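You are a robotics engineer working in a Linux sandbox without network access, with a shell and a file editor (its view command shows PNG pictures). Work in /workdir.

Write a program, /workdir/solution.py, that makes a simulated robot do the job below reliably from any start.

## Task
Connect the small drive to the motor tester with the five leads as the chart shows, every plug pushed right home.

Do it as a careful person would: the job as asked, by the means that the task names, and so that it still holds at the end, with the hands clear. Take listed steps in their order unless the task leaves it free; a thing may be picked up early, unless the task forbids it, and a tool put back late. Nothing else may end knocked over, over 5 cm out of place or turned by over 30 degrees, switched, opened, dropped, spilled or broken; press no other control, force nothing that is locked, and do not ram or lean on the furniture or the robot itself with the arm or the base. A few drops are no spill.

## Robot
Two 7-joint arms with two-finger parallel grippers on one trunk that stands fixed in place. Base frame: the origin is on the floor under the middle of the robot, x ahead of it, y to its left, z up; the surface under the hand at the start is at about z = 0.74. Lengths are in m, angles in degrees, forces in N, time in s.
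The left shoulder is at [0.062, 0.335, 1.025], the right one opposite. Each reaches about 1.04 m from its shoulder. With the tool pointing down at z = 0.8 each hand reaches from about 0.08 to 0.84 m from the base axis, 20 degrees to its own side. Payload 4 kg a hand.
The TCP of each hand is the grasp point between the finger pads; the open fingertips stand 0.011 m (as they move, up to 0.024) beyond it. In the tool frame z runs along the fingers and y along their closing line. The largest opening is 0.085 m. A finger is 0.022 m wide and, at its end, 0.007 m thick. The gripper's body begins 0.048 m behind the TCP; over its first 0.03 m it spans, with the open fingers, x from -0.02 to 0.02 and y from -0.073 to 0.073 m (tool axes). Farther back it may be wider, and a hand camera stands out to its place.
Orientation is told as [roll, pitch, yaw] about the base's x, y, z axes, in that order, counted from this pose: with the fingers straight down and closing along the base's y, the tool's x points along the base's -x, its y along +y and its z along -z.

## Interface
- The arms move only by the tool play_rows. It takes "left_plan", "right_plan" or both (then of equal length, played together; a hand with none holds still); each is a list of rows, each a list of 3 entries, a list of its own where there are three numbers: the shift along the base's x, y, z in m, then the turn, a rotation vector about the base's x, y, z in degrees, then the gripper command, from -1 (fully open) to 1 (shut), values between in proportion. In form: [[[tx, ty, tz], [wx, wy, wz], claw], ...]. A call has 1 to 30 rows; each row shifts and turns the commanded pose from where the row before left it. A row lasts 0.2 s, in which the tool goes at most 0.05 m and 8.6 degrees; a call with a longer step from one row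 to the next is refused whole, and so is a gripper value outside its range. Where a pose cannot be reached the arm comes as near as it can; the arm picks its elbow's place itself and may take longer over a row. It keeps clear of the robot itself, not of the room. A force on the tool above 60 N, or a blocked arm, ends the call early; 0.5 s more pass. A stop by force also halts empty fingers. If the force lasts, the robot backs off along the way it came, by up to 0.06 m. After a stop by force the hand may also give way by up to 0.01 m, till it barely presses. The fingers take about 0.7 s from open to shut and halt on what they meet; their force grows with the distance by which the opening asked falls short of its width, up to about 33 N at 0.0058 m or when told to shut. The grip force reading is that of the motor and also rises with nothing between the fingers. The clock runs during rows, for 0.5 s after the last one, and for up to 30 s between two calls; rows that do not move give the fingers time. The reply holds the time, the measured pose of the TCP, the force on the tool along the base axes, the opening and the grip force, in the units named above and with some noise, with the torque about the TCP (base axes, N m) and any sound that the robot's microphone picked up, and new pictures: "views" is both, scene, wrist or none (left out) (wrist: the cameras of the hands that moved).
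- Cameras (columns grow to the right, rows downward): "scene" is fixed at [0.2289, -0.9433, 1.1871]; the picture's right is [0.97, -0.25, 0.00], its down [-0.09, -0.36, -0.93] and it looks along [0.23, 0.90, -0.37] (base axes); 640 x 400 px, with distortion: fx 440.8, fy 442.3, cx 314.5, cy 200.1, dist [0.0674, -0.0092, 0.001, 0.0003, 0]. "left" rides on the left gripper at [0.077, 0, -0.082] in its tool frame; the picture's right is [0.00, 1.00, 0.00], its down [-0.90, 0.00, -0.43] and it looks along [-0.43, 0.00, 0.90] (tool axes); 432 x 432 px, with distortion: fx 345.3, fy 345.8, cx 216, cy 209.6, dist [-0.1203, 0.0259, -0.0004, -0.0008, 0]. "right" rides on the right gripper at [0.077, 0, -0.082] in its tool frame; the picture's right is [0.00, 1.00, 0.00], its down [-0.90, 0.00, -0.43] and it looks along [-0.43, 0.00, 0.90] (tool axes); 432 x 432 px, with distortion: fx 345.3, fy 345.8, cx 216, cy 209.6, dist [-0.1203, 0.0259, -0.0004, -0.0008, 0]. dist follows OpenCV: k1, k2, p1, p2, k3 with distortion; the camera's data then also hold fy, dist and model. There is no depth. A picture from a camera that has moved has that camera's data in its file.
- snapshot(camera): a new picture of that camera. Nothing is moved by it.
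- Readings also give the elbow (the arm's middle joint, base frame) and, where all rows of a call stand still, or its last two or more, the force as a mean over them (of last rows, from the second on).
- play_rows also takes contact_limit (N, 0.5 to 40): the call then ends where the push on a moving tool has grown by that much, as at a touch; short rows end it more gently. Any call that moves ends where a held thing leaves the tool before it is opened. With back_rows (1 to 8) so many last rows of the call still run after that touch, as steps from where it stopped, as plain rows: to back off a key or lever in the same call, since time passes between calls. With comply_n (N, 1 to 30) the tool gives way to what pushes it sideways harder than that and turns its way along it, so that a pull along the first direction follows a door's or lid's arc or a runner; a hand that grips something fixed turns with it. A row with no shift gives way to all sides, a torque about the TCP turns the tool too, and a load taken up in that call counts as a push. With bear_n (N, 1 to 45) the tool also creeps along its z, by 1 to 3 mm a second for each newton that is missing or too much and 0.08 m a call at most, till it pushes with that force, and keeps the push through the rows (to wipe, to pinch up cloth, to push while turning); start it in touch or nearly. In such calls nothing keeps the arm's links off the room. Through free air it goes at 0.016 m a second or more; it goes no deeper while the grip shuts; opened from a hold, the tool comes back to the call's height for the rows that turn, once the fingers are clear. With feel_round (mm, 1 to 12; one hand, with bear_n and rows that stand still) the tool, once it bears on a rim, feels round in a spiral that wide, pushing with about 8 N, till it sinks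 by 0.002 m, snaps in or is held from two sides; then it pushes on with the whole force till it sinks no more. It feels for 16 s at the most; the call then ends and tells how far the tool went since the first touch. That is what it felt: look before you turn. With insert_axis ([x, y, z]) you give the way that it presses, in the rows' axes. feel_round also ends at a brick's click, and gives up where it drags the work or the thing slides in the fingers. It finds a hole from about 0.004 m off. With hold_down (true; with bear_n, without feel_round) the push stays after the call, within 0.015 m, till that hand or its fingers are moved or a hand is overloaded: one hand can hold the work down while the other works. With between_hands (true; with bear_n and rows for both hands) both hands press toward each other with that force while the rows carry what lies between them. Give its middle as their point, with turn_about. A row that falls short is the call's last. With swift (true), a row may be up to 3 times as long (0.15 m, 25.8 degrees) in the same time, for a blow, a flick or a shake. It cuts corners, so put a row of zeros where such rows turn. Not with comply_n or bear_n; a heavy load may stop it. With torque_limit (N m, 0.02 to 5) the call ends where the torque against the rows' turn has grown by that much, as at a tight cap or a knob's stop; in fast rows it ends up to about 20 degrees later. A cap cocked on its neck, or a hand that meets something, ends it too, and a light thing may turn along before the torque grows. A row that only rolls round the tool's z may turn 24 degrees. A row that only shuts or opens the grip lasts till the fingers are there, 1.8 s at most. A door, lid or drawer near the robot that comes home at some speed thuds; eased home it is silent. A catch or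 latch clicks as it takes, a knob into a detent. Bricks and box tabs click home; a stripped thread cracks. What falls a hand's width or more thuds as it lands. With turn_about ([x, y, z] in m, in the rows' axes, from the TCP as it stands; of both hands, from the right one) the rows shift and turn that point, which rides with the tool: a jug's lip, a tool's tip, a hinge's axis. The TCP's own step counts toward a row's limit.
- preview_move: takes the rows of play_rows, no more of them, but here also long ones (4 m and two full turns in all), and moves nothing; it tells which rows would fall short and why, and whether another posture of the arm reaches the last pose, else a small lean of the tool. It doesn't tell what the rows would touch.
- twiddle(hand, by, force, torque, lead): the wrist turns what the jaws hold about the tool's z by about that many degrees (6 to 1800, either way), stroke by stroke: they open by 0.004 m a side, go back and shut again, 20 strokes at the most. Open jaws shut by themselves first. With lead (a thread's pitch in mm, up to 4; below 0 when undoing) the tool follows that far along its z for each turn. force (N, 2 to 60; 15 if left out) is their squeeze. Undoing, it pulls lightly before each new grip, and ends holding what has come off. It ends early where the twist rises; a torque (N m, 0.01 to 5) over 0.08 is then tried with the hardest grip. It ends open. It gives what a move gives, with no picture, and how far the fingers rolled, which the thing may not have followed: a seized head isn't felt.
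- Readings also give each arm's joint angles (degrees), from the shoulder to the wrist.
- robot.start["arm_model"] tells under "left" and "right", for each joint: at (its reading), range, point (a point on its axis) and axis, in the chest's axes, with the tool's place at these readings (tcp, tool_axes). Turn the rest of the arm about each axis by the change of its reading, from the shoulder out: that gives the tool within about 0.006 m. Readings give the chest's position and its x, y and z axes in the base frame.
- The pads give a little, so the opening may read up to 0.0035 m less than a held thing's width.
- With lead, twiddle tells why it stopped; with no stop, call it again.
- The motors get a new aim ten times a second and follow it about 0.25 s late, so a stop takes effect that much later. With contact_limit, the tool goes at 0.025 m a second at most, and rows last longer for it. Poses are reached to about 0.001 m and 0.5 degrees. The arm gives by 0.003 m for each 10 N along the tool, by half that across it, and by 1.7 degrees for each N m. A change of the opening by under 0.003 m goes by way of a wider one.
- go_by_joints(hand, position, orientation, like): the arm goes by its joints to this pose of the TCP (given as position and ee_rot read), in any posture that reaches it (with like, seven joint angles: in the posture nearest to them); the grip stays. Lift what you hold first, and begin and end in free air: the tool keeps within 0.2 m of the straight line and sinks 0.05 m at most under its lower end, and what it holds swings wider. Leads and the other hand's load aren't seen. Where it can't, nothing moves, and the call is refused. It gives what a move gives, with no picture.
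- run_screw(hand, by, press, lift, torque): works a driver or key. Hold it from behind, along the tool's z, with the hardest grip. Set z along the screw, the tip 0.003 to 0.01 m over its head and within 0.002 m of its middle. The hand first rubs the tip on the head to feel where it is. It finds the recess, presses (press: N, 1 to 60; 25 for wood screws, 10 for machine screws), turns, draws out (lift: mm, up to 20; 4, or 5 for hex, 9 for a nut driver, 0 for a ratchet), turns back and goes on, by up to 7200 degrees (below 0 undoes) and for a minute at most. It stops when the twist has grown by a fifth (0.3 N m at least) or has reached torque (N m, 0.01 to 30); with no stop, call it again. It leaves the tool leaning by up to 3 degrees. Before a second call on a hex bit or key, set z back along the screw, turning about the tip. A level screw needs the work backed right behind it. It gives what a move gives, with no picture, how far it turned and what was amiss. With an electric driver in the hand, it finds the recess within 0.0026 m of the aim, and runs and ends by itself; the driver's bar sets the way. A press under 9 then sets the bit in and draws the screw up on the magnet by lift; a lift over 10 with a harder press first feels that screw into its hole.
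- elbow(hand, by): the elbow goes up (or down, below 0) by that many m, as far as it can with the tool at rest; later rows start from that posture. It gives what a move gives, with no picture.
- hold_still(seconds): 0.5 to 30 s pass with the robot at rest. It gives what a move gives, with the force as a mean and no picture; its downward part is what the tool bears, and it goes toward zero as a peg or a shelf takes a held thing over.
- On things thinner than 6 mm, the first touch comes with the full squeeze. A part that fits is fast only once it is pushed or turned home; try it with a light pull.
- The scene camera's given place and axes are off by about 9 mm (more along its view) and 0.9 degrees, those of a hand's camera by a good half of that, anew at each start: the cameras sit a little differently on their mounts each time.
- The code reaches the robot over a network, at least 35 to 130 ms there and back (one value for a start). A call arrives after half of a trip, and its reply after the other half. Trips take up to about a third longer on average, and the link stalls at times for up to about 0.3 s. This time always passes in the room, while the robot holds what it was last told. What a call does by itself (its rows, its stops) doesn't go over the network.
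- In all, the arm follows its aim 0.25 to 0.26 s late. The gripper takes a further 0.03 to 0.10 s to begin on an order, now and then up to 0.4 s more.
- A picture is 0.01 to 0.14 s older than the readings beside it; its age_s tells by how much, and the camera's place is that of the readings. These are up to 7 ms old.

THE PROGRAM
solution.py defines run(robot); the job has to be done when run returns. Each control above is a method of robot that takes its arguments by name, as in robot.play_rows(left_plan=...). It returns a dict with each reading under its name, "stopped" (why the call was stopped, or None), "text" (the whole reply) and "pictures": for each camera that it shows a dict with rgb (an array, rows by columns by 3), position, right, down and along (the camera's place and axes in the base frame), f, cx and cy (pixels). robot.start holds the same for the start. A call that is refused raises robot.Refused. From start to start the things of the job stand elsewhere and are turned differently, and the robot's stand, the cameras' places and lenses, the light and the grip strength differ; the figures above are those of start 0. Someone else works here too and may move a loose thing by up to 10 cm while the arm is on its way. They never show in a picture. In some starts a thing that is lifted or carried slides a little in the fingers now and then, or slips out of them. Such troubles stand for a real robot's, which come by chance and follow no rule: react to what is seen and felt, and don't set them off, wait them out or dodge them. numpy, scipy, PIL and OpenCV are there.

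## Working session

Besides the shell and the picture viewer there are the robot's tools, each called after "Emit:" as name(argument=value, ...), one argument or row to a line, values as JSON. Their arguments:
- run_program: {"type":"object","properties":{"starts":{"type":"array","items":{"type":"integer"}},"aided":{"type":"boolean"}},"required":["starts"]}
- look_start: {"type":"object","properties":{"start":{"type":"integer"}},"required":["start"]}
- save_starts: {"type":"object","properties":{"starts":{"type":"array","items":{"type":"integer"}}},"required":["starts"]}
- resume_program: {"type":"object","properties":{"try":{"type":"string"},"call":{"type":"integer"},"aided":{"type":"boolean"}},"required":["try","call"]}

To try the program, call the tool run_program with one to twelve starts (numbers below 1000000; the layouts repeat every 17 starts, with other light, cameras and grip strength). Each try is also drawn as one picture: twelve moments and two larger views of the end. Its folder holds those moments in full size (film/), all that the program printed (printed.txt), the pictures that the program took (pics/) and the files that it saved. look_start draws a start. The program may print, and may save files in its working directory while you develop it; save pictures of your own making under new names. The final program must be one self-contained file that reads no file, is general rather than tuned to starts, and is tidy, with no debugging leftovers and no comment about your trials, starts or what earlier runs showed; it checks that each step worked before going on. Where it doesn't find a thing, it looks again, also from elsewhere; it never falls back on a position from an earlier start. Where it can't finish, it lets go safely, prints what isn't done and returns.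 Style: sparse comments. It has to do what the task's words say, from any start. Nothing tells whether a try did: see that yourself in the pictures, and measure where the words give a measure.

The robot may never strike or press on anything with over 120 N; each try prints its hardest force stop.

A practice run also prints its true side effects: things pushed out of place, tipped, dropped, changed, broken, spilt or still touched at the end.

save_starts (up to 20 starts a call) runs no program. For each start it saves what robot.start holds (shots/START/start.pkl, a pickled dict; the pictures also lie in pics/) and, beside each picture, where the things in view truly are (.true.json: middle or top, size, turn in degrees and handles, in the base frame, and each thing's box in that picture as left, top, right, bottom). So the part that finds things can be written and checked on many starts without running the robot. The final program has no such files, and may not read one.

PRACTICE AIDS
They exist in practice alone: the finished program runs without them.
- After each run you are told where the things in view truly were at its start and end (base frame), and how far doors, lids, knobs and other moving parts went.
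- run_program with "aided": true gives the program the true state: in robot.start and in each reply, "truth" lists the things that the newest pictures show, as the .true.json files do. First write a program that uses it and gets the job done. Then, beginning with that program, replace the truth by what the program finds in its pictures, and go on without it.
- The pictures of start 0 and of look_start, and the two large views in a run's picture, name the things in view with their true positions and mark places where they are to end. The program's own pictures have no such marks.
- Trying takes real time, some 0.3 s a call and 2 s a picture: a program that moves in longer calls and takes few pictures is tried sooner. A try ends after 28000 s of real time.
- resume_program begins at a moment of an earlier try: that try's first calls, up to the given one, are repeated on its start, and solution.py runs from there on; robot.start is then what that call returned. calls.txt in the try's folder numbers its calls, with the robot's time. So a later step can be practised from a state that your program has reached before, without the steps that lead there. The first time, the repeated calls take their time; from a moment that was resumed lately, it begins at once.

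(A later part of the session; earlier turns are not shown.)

Emit:
run_program(
  starts=[9010,9011,9012,9013,9014,9015,9016,9017,9018,9019,9020,9021],
)

```text
start 9010: the program ran to its end; ended at 694 s after 278 calls; force stops 0; side effects: none; picture: runs/055_start9010/film.png
truly, at the start (base frame, m): blue lead middle [0.313, 0.021, 0.743]; blue plug middle [0.313, 0.303, 0.747], turned 0.0 degrees; blue plug middle [0.314, -0.261, 0.747], turned -180.0 degrees; white lead middle [0.408, -0.173, 0.743]; white plug middle [0.368, 0.104, 0.747], turned 9.0 degrees; white plug middle [0.456, -0.448, 0.747], turned -169.0 degrees; red lead middle [0.46, -0.193, 0.743]; red plug middle [0.42, 0.087, 0.747], turned 6.0 degrees; red plug middle [0.501, -0.472, 0.747], turned -173.0 degrees; green lead middle [0.427, -0.073, 0.743]; green plug middle [0.394, 0.206, 0.747], turned 4.0 degrees; green plug middle [0.495, -0.346, 0.748], turned -159.0 degrees; yellow lead middle [0.482, 0.014, 0.744]; yellow plug middle [0.511, 0.294, 0.747], turned -5.0 degrees; yellow plug middle [0.416, -0.258, 0.752], turned 156.0 degrees
truly, at the end (base frame, m): blue lead middle [0.409, -0.072, 0.766]; blue plug middle [0.546, 0.05, 0.796], turned -90.0 degrees; blue plug middle [0.546, -0.205, 0.796], turned -90.0 degrees; white lead middle [0.416, -0.188, 0.768]; white plug middle [0.543, -0.04, 0.796], turned -90.0 degrees; white plug middle [0.543, -0.34, 0.797], turned -90.0 degrees; red lead middle [0.44, -0.065, 0.768]; red plug middle [0.546, 0.14, 0.796], turned -94.0 degrees; red plug middle [0.546, -0.25, 0.796], turned -90.0 degrees; green lead middle [0.416, -0.064, 0.768]; green plug middle [0.546, 0.005, 0.796], turned -90.0 degrees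; green plug middle [0.546, -0.16, 0.796], turned -90.0 degrees; yellow lead middle [0.456, -0.097, 0.768]; yellow plug middle [0.546, 0.095, 0.796], turned -90.0 degrees; yellow plug middle [0.546, -0.295, 0.796], turned -85.0 degrees
All five leads are connected as the chart shows, and every plug is home.

start 9011: the program ran to its end; ended at 748 s after 293 calls; force stops 0; side effects: none; picture: runs/055_start9011/film.png
truly, at the start (base frame, m): blue lead middle [0.322, -0.088, 0.743]; blue plug middle [0.31, 0.193, 0.747], turned 1.0 degrees; blue plug middle [0.338, -0.37, 0.747], turned -177.0 degrees; white lead middle [0.291, 0.027, 0.743]; white plug middle [0.303, 0.306, 0.747], turned -3.0 degrees; white plug middle [0.279, -0.252, 0.747], turned 178.0 degrees; red lead middle [0.468, 0.104, 0.743]; red plug middle [0.424, 0.382, 0.747], turned 4.0 degrees; red plug middle [0.516, -0.174, 0.747], turned -171.0 degrees; green lead middle [0.444, 0.007, 0.744]; green plug middle [0.505, 0.277, 0.747], turned -28.0 degrees; green plug middle [0.435, -0.275, 0.747], turned 179.0 degrees; yellow lead middle [0.523, -0.069, 0.743]; yellow plug middle [0.517, 0.213, 0.747], turned 1.0 degrees; yellow plug middle [0.529, -0.35, 0.747], turned -179.0 degrees; wiring chart middle [0.843, 0.0, 0.963], turned -90.0 degrees
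truly, at the end (base frame, m): blue lead middle [0.408, 0.023, 0.768]; blue plug middle [0.546, 0.15, 0.796], turned -90.0 degrees; blue plug middle [0.546, -0.105, 0.796], turned -90.0 degrees; white lead middle [0.414, -0.087, 0.773]; white plug middle [0.543, 0.06, 0.796], turned -90.0 degrees; white plug middle [0.543, -0.239, 0.797], turned -92.0 degrees; red lead middle [0.439, 0.046, 0.769]; red plug middle [0.546, 0.24, 0.796], turned -90.0 degrees; red plug middle [0.546, -0.15, 0.796], turned -90.0 degrees; green lead middle [0.402, 0.027, 0.764]; green plug middle [0.546, 0.105, 0.796], turned -90.0 degrees; green plug middle [0.546, -0.06, 0.796], turned -90.0 degrees; yellow lead middle [0.439, -0.002, 0.766]; yellow plug middle [0.546, 0.195, 0.796], turned -90.0 degrees; yellow plug middle [0.546, -0.195, 0.796], turned -91.0 degrees
All five leads are connected as the chart shows, and every plug is home.

start 9012: the program ran to its end; ended at 684 s after 269 calls; force stops 0; side effects: none; picture: runs/055_start9012/film.png
truly, at the start (base frame, m): blue lead middle [0.35, -0.024, 0.743]; blue plug middle [0.365, 0.258, 0.747], turned -3.0 degrees; blue plug middle [0.335, -0.305, 0.747], turned 177.0 degrees; white lead middle [0.457, -0.234, 0.743]; white plug middle [0.439, 0.045, 0.747], turned 5.0 degrees; white plug middle [0.486, -0.512, 0.747], turned -174.0 degrees; red lead middle [0.408, -0.032, 0.743]; red plug middle [0.404, 0.248, 0.747], turned 7.0 degrees; red plug middle [0.434, -0.306, 0.747], turned -159.0 degrees; green lead middle [0.585, -0.009, 0.743]; green plug middle [0.605, 0.273, 0.747], turned -4.0 degrees; green plug middle [0.565, -0.29, 0.747], turned 176.0 degrees; yellow lead middle [0.509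, -0.136, 0.744]; yellow plug middle [0.566, 0.14, 0.747], turned -12.0 degrees; yellow plug middle [0.449, -0.411, 0.748], turned 166.0 degrees
truly, at the end (base frame, m): blue lead middle [0.458, -0.076, 0.768]; blue plug middle [0.596, 0.05, 0.796], turned -90.0 degrees; blue plug middle [0.596, -0.205, 0.796], turned -90.0 degrees; white lead middle [0.467, -0.189, 0.766]; white plug middle [0.593, -0.04, 0.797], turned -90.0 degrees; white plug middle [0.594, -0.34, 0.796], turned -90.0 degrees; red lead middle [0.487, -0.055, 0.775]; red plug middle [0.596, 0.14, 0.796], turned -90.0 degrees; red plug middle [0.596, -0.25, 0.796], turned -90.0 degrees; green lead middle [0.464, -0.098, 0.764]; green plug middle [0.596, 0.005, 0.796], turned -90.0 degrees; green plug middle [0.596, -0.16, 0.796], turned -75.0 degrees; yellow lead middle [0.489, -0.1, 0.767]; yellow plug middle [0.596, 0.095, 0.796], turned -89.0 degrees; yellow plug middle [0.596, -0.295, 0.796], turned -90.0 degrees
All five leads are connected as the chart shows, and every plug is home.

start 9013: the program ran to its end; ended at 735 s after 282 calls; force stops 0; side effects: none; picture: runs/055_start9013/film.png
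truly, at the start (base frame, m): blue lead middle [0.424, -0.189, 0.743]; blue plug middle [0.387, 0.091, 0.747], turned 8.0 degrees; blue plug middle [0.461, -0.469, 0.747], turned -172.0 degrees; white lead middle [0.434, -0.01, 0.744]; white plug middle [0.433, 0.27, 0.747], turned 1.0 degrees; white plug middle [0.415, -0.288, 0.748], turned 168.0 degrees; red lead middle [0.586, -0.214, 0.743]; red plug middle [0.637, 0.063, 0.747], turned -2.0 degrees; red plug middle [0.529, -0.489, 0.747], turned 170.0 degrees; green lead middle [0.573, 0.006, 0.744]; green plug middle [0.538, 0.284, 0.747], turned 8.0 degrees; green plug middle [0.643, -0.263, 0.747], turned -167.0 degrees; yellow lead middle [0.568, -0.005, 0.744]; yellow plug middle [0.597, 0.274, 0.747], turned -6.0 degrees; yellow plug middle [0.585, -0.283, 0.748], turned -170.0 degrees
truly, at the end (base frame, m): blue lead middle [0.516, -0.104, 0.771]; blue plug middle [0.646, 0.05, 0.796], turned -90.0 degrees; blue plug middle [0.646, -0.205, 0.796], turned -90.0 degrees; white lead middle [0.517, -0.172, 0.773]; white plug middle [0.643, -0.04, 0.796], turned -90.0 degrees; white plug middle [0.643, -0.339, 0.797], turned -90.0 degrees; red lead middle [0.542, -0.061, 0.768]; red plug middle [0.646, 0.14, 0.796], turned -90.0 degrees; red plug middle [0.646, -0.25, 0.796], turned -90.0 degrees; green lead middle [0.501, -0.082, 0.77]; green plug middle [0.646, 0.005, 0.796], turned -90.0 degrees; green plug middle [0.646, -0.16, 0.796], turned 89.0 degrees; yellow lead middle [0.539, -0.096, 0.772]; yellow plug middle [0.646, 0.095, 0.796], turned -90.0 degrees; yellow plug middle [0.646, -0.295, 0.796], turned -90.0 degrees
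All five leads are connected as the chart shows, and every plug is home.

start 9014: the program ran to its end; ended at 698 s after 277 calls; force stops 0; side effects: none; picture: runs/055_start9014/film.png
truly, at the start (base frame, m): blue lead middle [0.24, 0.005, 0.743]; blue plug middle [0.234, 0.287, 0.747], turned 1.0 degrees; blue plug middle [0.245, -0.277, 0.747], turned -179.0 degrees; white lead middle [0.31, 0.163, 0.743]; white plug middle [0.3, 0.442, 0.747], turned 2.0 degrees; white plug middle [0.32, -0.117, 0.747], turned -178.0 degrees; red lead middle [0.44, -0.051, 0.743]; red plug middle [0.465, 0.229, 0.747], turned -5.0 degrees; red plug middle [0.419, -0.331, 0.747], turned 176.0 degrees; green lead middle [0.449, -0.043, 0.744]; green plug middle [0.403, 0.235, 0.747], turned 7.0 degrees; green plug middle [0.49, -0.321, 0.747], turned -175.0 degrees; yellow lead middle [0.38, 0.09, 0.743]; yellow plug middle [0.389, 0.371, 0.747], turned -2.0 degrees; yellow plug middle [0.371, -0.192, 0.747], turned 178.0 degrees; wiring chart middle [0.793, 0.05, 0.963], turned -90.0 degrees
truly, at the end (base frame, m): blue lead middle [0.359, 0.068, 0.773]; blue plug middle [0.496, 0.2, 0.796], turned -91.0 degrees; blue plug middle [0.496, -0.055, 0.796], turned -90.0 degrees; white lead middle [0.367, -0.03, 0.765]; white plug middle [0.493, 0.11, 0.796], turned -90.0 degrees; white plug middle [0.493, -0.19, 0.795], turned -90.0 degrees; red lead middle [0.393, 0.097, 0.763]; red plug middle [0.496, 0.29, 0.796], turned -90.0 degrees; red plug middle [0.496, -0.1, 0.796], turned -89.0 degrees; green lead middle [0.371, 0.031, 0.771]; green plug middle [0.496, 0.155, 0.796], turned 90.0 degrees; green plug middle [0.496, -0.01, 0.796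], turned -90.0 degrees; yellow lead middle [0.392, 0.049, 0.765]; yellow plug middle [0.496, 0.245, 0.796], turned -90.0 degrees; yellow plug middle [0.496, -0.145, 0.796], turned -90.0 degrees
All five leads are connected as the chart shows, and every plug is home.

start 9015: the program ran to its end; ended at 630 s after 259 calls; force stops 0; side effects: none; picture: runs/055_start9015/film.png
truly, at the start (base frame, m): blue lead middle [0.337, -0.039, 0.743]; blue plug middle [0.343, 0.243, 0.747], turned -1.0 degrees; blue plug middle [0.332, -0.321, 0.747], turned 179.0 degrees; white lead middle [0.403, -0.04, 0.743]; white plug middle [0.403, 0.239, 0.747], turned 0.0 degrees; white plug middle [0.404, -0.32, 0.747], turned -180.0 degrees; red lead middle [0.535, -0.196, 0.743]; red plug middle [0.573, 0.082, 0.747], turned -1.0 degrees; red plug middle [0.487, -0.473, 0.747], turned 174.0 degrees; green lead middle [0.522, -0.092, 0.746]; green plug middle [0.484, 0.184, 0.747], turned -7.0 degrees; green plug middle [0.588, -0.363, 0.747], turned -173.0 degrees; yellow lead middle [0.486, 0.013, 0.745]; yellow plug middle [0.498, 0.293, 0.747], turned -178.0 degrees; yellow plug middle [0.521, -0.254, 0.753], turned 30.0 degrees
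truly, at the end (base frame, m): blue lead middle [0.458, -0.068, 0.774]; blue plug middle [0.596, 0.05, 0.796], turned -90.0 degrees; blue plug middle [0.596, -0.205, 0.796], turned -90.0 degrees; white lead middle [0.466, -0.185, 0.765]; white plug middle [0.593, -0.04, 0.796], turned -90.0 degrees; white plug middle [0.594, -0.34, 0.796], turned -90.0 degrees; red lead middle [0.49, -0.055, 0.767]; red plug middle [0.596, 0.14, 0.796], turned -90.0 degrees; red plug middle [0.596, -0.25, 0.796], turned -90.0 degrees; green lead middle [0.47, -0.123, 0.771]; green plug middle [0.596, 0.005, 0.796], turned 16.0 degrees; green plug middle [0.596, -0.16, 0.796], turned -90.0 degrees; yellow lead middle [0.491, -0.098, 0.774]; yellow plug middle [0.596, 0.095, 0.796], turned 90.0 degrees; yellow plug middle [0.596, -0.295, 0.796], turned 90.0 degrees
All five leads are connected as the chart shows, and every plug is home.

start 9016: the program ran to its end; ended at 792 s after 302 calls; force stops 0; side effects: none; picture: runs/055_start9016/film.png
truly, at the start (base frame, m): blue lead middle [0.334, 0.004, 0.743]; blue plug middle [0.322, 0.286, 0.747], turned 2.0 degrees; blue plug middle [0.346, -0.278, 0.747], turned -178.0 degrees; white lead middle [0.542, -0.092, 0.744]; white plug middle [0.585, 0.181, 0.747], turned 3.0 degrees; white plug middle [0.469, -0.36, 0.747], turned 169.0 degrees; red lead middle [0.514, 0.133, 0.746]; red plug middle [0.508, 0.412, 0.747], turned -5.0 degrees; red plug middle [0.574, -0.142, 0.748], turned -170.0 degrees; green lead middle [0.517, 0.081, 0.743]; green plug middle [0.584, 0.352, 0.747], turned -8.0 degrees; green plug middle [0.483, -0.191, 0.747], turned -170.0 degrees; yellow lead middle [0.52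, 0.071, 0.747]; yellow plug middle [0.484, 0.35, 0.747], turned 5.0 degrees; yellow plug middle [0.554, -0.205, 0.748], turned 176.0 degrees
truly, at the end (base frame, m): blue lead middle [0.459, 0.078, 0.765]; blue plug middle [0.596, 0.2, 0.796], turned -90.0 degrees; blue plug middle [0.596, -0.055, 0.795], turned -90.0 degrees; white lead middle [0.485, -0.03, 0.771]; white plug middle [0.593, 0.111, 0.797], turned -92.0 degrees; white plug middle [0.594, -0.19, 0.796], turned -90.0 degrees; red lead middle [0.493, 0.096, 0.766]; red plug middle [0.596, 0.29, 0.796], turned -90.0 degrees; red plug middle [0.596, -0.1, 0.796], turned -91.0 degrees; green lead middle [0.483, 0.085, 0.778]; green plug middle [0.596, 0.155, 0.796], turned -89.0 degrees; green plug middle [0.596, -0.01, 0.796], turned 91.0 degrees; yellow lead middle [0.491, 0.058, 0.766]; yellow plug middle [0.596, 0.245, 0.796], turned -90.0 degrees; yellow plug middle [0.596, -0.145, 0.796], turned -82.0 degrees
All five leads are connected as the chart shows, and every plug is home.

start 9017: the program ran to its end; ended at 755 s after 286 calls; force stops 0; side effects: none; picture: runs/055_start9017/film.png
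truly, at the start (base frame, m): blue lead middle [0.402, -0.092, 0.743]; blue plug middle [0.404, 0.19, 0.747], turned 0.0 degrees; blue plug middle [0.399, -0.374, 0.747], turned 180.0 degrees; white lead middle [0.381, 0.002, 0.743]; white plug middle [0.375, 0.281, 0.747], turned 1.0 degrees; white plug middle [0.386, -0.278, 0.747], turned -179.0 degrees; red lead middle [0.584, 0.013, 0.743]; red plug middle [0.557, 0.294, 0.747], turned 6.0 degrees; red plug middle [0.611, -0.268, 0.747], turned -174.0 degrees; green lead middle [0.623, -0.16, 0.743]; green plug middle [0.622, 0.122, 0.747], turned 0.0 degrees; green plug middle [0.625, -0.442, 0.747], turned -180.0 degrees; yellow lead middle [0.64, -0.069, 0.743]; yellow plug middle [0.63, 0.213, 0.747], turned 2.0 degrees; yellow plug middle [0.65, -0.351, 0.747], turned -178.0 degrees
truly, at the end (base frame, m): blue lead middle [0.508, -0.076, 0.771]; blue plug middle [0.646, 0.05, 0.796], turned -90.0 degrees; blue plug middle [0.646, -0.205, 0.796], turned -90.0 degrees; white lead middle [0.514, -0.186, 0.773]; white plug middle [0.643, -0.04, 0.796], turned -90.0 degrees; white plug middle [0.643, -0.34, 0.795], turned -90.0 degrees; red lead middle [0.542, -0.053, 0.764]; red plug middle [0.646, 0.14, 0.796], turned -90.0 degrees; red plug middle [0.646, -0.25, 0.796], turned -90.0 degrees; green lead middle [0.502, -0.086, 0.765]; green plug middle [0.646, 0.005, 0.796], turned -90.0 degrees; green plug middle [0.646, -0.16, 0.796], turned -90.0 degrees; yellow lead middle [0.542, -0.1, 0.765]; yellow plug middle [0.646, 0.095, 0.796], turned -90.0 degrees; yellow plug middle [0.646, -0.295, 0.796], turned -90.0 degrees
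All five leads are connected as the chart shows, and every plug is home.

start 9018: the program ran to its end; ended at 729 s after 281 calls; force stops 0; side effects: none; picture: runs/055_start9018/film.png
truly, at the start (base frame, m): blue lead middle [0.403, 0.049, 0.743]; blue plug middle [0.403, 0.331, 0.747], turned 0.0 degrees; blue plug middle [0.403, -0.233, 0.747], turned 180.0 degrees; white lead middle [0.445, -0.077, 0.743]; white plug middle [0.443, 0.203, 0.747], turned 0.0 degrees; white plug middle [0.447, -0.356, 0.747], turned -180.0 degrees; red lead middle [0.498, 0.036, 0.743]; red plug middle [0.51, 0.317, 0.747], turned -2.0 degrees; red plug middle [0.488, -0.246, 0.747], turned 178.0 degrees; green lead middle [0.621, 0.053, 0.744]; green plug middle [0.629, 0.332, 0.747], turned -13.0 degrees; green plug middle [0.625, -0.228, 0.747], turned 177.0 degrees; yellow lead middle [0.632, 0.127, 0.745]; yellow plug middle [0.702, 0.399, 0.747], turned -24.0 degrees; yellow plug middle [0.58, -0.148, 0.748], turned 164.0 degrees
truly, at the end (base frame, m): blue lead middle [0.508, 0.029, 0.768]; blue plug middle [0.646, 0.15, 0.796], turned -90.0 degrees; blue plug middle [0.646, -0.105, 0.796], turned -91.0 degrees; white lead middle [0.516, -0.09, 0.766]; white plug middle [0.643, 0.059, 0.795], turned -88.0 degrees; white plug middle [0.643, -0.24, 0.797], turned -90.0 degrees; red lead middle [0.537, 0.041, 0.775]; red plug middle [0.646, 0.24, 0.796], turned -90.0 degrees; red plug middle [0.646, -0.15, 0.796], turned -90.0 degrees; green lead middle [0.532, 0.027, 0.773]; green plug middle [0.646, 0.105, 0.796], turned -90.0 degrees; green plug middle [0.646, -0.06, 0.796], turned -90.0 degrees; yellow lead middle [0.539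, 0.005, 0.77]; yellow plug middle [0.646, 0.195, 0.796], turned -90.0 degrees; yellow plug middle [0.646, -0.195, 0.796], turned 90.0 degrees
All five leads are connected as the chart shows, and every plug is home.

start 9019: the program ran to its end; ended at 671 s after 262 calls; force stops 0; side effects: none; picture: runs/055_start9019/film.png
truly, at the start (base frame, m): blue lead middle [0.351, -0.096, 0.743]; blue plug middle [0.353, 0.186, 0.747], turned 0.0 degrees; blue plug middle [0.35, -0.378, 0.747], turned 180.0 degrees; white lead middle [0.407, -0.143, 0.743]; white plug middle [0.402, 0.137, 0.747], turned 1.0 degrees; white plug middle [0.412, -0.422, 0.747], turned -179.0 degrees; red lead middle [0.452, -0.037, 0.743]; red plug middle [0.481, 0.244, 0.747], turned -6.0 degrees; red plug middle [0.424, -0.317, 0.747], turned 174.0 degrees; green lead middle [0.49, -0.185, 0.743]; green plug middle [0.49, 0.097, 0.747], turned 0.0 degrees; green plug middle [0.489, -0.467, 0.747], turned 180.0 degrees; yellow lead middle [0.593, -0.113, 0.743]; yellow plug middle [0.587, 0.169, 0.747], turned 1.0 degrees; yellow plug middle [0.598, -0.395, 0.747], turned -179.0 degrees
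truly, at the end (base frame, m): blue lead middle [0.458, -0.12, 0.77]; blue plug middle [0.596, 0.0, 0.796], turned -90.0 degrees; blue plug middle [0.596, -0.255, 0.796], turned -91.0 degrees; white lead middle [0.464, -0.237, 0.772]; white plug middle [0.593, -0.09, 0.796], turned -90.0 degrees; white plug middle [0.594, -0.39, 0.796], turned -90.0 degrees; red lead middle [0.491, -0.105, 0.766]; red plug middle [0.596, 0.09, 0.796], turned -90.0 degrees; red plug middle [0.596, -0.3, 0.796], turned -90.0 degrees; green lead middle [0.457, -0.152, 0.767]; green plug middle [0.596, -0.045, 0.796], turned -157.0 degrees; green plug middle [0.596, -0.21, 0.796], turned -90.0 degrees; yellow lead middle [0.493, -0.152, 0.765]; yellow plug middle [0.596, 0.045, 0.796], turned -90.0 degrees; yellow plug middle [0.596, -0.345, 0.796], turned -90.0 degrees
All five leads are connected as the chart shows, and every plug is home.

start 9020: the program ran to its end; ended at 694 s after 266 calls; force stops 0; side effects: none; picture: runs/055_start9020/film.png
truly, at the start (base frame, m): blue lead middle [0.336, 0.074, 0.745]; blue plug middle [0.343, 0.356, 0.747], turned 0.0 degrees; blue plug middle [0.335, -0.207, 0.747], turned -171.0 degrees; white lead middle [0.36, -0.037, 0.743]; white plug middle [0.325, 0.235, 0.747], turned -4.0 degrees; white plug middle [0.399, -0.311, 0.747], turned -173.0 degrees; red lead middle [0.44, 0.1, 0.743]; red plug middle [0.425, 0.382, 0.747], turned 3.0 degrees; red plug middle [0.456, -0.181, 0.747], turned -177.0 degrees; green lead middle [0.502, 0.063, 0.743]; green plug middle [0.495, 0.345, 0.747], turned 1.0 degrees; green plug middle [0.508, -0.219, 0.747], turned -179.0 degrees; yellow lead middle [0.565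, 0.098, 0.743]; yellow plug middle [0.56, 0.38, 0.747], turned 1.0 degrees; yellow plug middle [0.571, -0.184, 0.747], turned -179.0 degrees
truly, at the end (base frame, m): blue lead middle [0.457, 0.029, 0.771]; blue plug middle [0.596, 0.15, 0.796], turned -90.0 degrees; blue plug middle [0.596, -0.105, 0.796], turned -90.0 degrees; white lead middle [0.464, -0.086, 0.772]; white plug middle [0.593, 0.06, 0.796], turned -90.0 degrees; white plug middle [0.593, -0.24, 0.795], turned -90.0 degrees; red lead middle [0.49, 0.045, 0.765]; red plug middle [0.596, 0.24, 0.796], turned -90.0 degrees; red plug middle [0.596, -0.15, 0.796], turned -90.0 degrees; green lead middle [0.452, 0.023, 0.765]; green plug middle [0.596, 0.105, 0.796], turned -90.0 degrees; green plug middle [0.596, -0.06, 0.796], turned -89.0 degrees; yellow lead middle [0.493, -0.001, 0.765]; yellow plug middle [0.596, 0.195, 0.796], turned -90.0 degrees; yellow plug middle [0.596, -0.195, 0.796], turned -90.0 degrees
All five leads are connected as the chart shows, and every plug is home.

start 9021: the program ran to its end; ended at 680 s after 277 calls; force stops 0; side effects: none; picture: runs/055_start9021/film.png
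truly, at the start (base frame, m): blue lead middle [0.328, -0.027, 0.743]; blue plug middle [0.326, 0.255, 0.747], turned 0.0 degrees; blue plug middle [0.33, -0.309, 0.747], turned -180.0 degrees; white lead middle [0.421, 0.0, 0.743]; white plug middle [0.431, 0.279, 0.747], turned -2.0 degrees; white plug middle [0.411, -0.28, 0.747], turned 178.0 degrees; red lead middle [0.402, 0.087, 0.743]; red plug middle [0.427, 0.368, 0.747], turned -6.0 degrees; red plug middle [0.38, -0.195, 0.747], turned 175.0 degrees; green lead middle [0.537, -0.131, 0.743]; green plug middle [0.496, 0.148, 0.747], turned 8.0 degrees; green plug middle [0.578, -0.409, 0.747], turned -174.0 degrees; yellow lead middle [0.547, 0.015, 0.744]; yellow plug middle [0.559, 0.297, 0.747], turned -3.0 degrees; yellow plug middle [0.509, -0.263, 0.748], turned 163.0 degrees
truly, at the end (base frame, m): blue lead middle [0.458, -0.021, 0.771]; blue plug middle [0.596, 0.1, 0.796], turned -90.0 degrees; blue plug middle [0.596, -0.155, 0.796], turned -89.0 degrees; white lead middle [0.466, -0.138, 0.767]; white plug middle [0.593, 0.01, 0.796], turned -90.0 degrees; white plug middle [0.593, -0.29, 0.795], turned -90.0 degrees; red lead middle [0.489, -0.006, 0.776]; red plug middle [0.596, 0.19, 0.796], turned -90.0 degrees; red plug middle [0.596, -0.2, 0.796], turned -90.0 degrees; green lead middle [0.472, -0.072, 0.769]; green plug middle [0.596, 0.055, 0.796], turned 90.0 degrees; green plug middle [0.596, -0.11, 0.796], turned -90.0 degrees; yellow lead middle [0.49, -0.052, 0.766]; yellow plug middle [0.596, 0.145, 0.796], turned -90.0 degrees; yellow plug middle [0.596, -0.245, 0.796], turned -90.0 degrees
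All five leads are connected as the chart shows, and every plug is home.
```

```bash
cd /workdir && python3 dev/ends.py runs/055* ; cat dev/ends.py; cat dev/sheet.py; ls runs/055_start9016; cat runs/055_start9016/printed.txt
```

```text
import sys,glob,cv2,numpy as np
rows=[]
for run in sys.argv[1:]:
    ims=[]
    for h in ('left','right'):
        f=sorted(glob.glob(f'{run}/pics/*_{h}.png'))[-1]
        im=cv2.imread(f)[::-1,::-1][170:340,20:412].copy()
        cv2.putText(im,run[-4:]+h[0],(3,165),0,0.45,(255,255,255),1); ims.append(im)
    rows.append(np.hstack(ims))
if len(rows)%2: rows.append(0*rows[0])
cv2.imwrite('/tmp/a.png',np.vstack([np.hstack(rows[i:i+2]) for i in range(0,len(rows),2)]))
import sys,glob,cv2,numpy as np,os
run,a,b=sys.argv[1],int(sys.argv[2]),int(sys.argv[3]); h=sys.argv[4] if len(sys.argv)>4 else '*'
ims=[]
for f in sorted(glob.glob(f'{run}/pics/*_{h}.png')):
    n=int(os.path.basename(f).split('_')[0])
    if a<=n<=b and 'scene' not in f:
        im=cv2.resize(cv2.imread(f)[::-1,::-1],(250,250),interpolation=cv2.INTER_AREA); cv2.putText(im,os.path.basename(f)[:5],(3,245),0,0.5,(255,255,255),1); ims.append(im)
while len(ims)%7: ims.append(0*ims[0])
cv2.imwrite('/tmp/a.png',np.vstack([np.hstack(ims[i:i+7]) for i in range(0,len(ims),7)]))
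calls.txt
film
film.png
pics
printed.txt
solution.py
All five leads are connected as the chart shows, and every plug is home.
```

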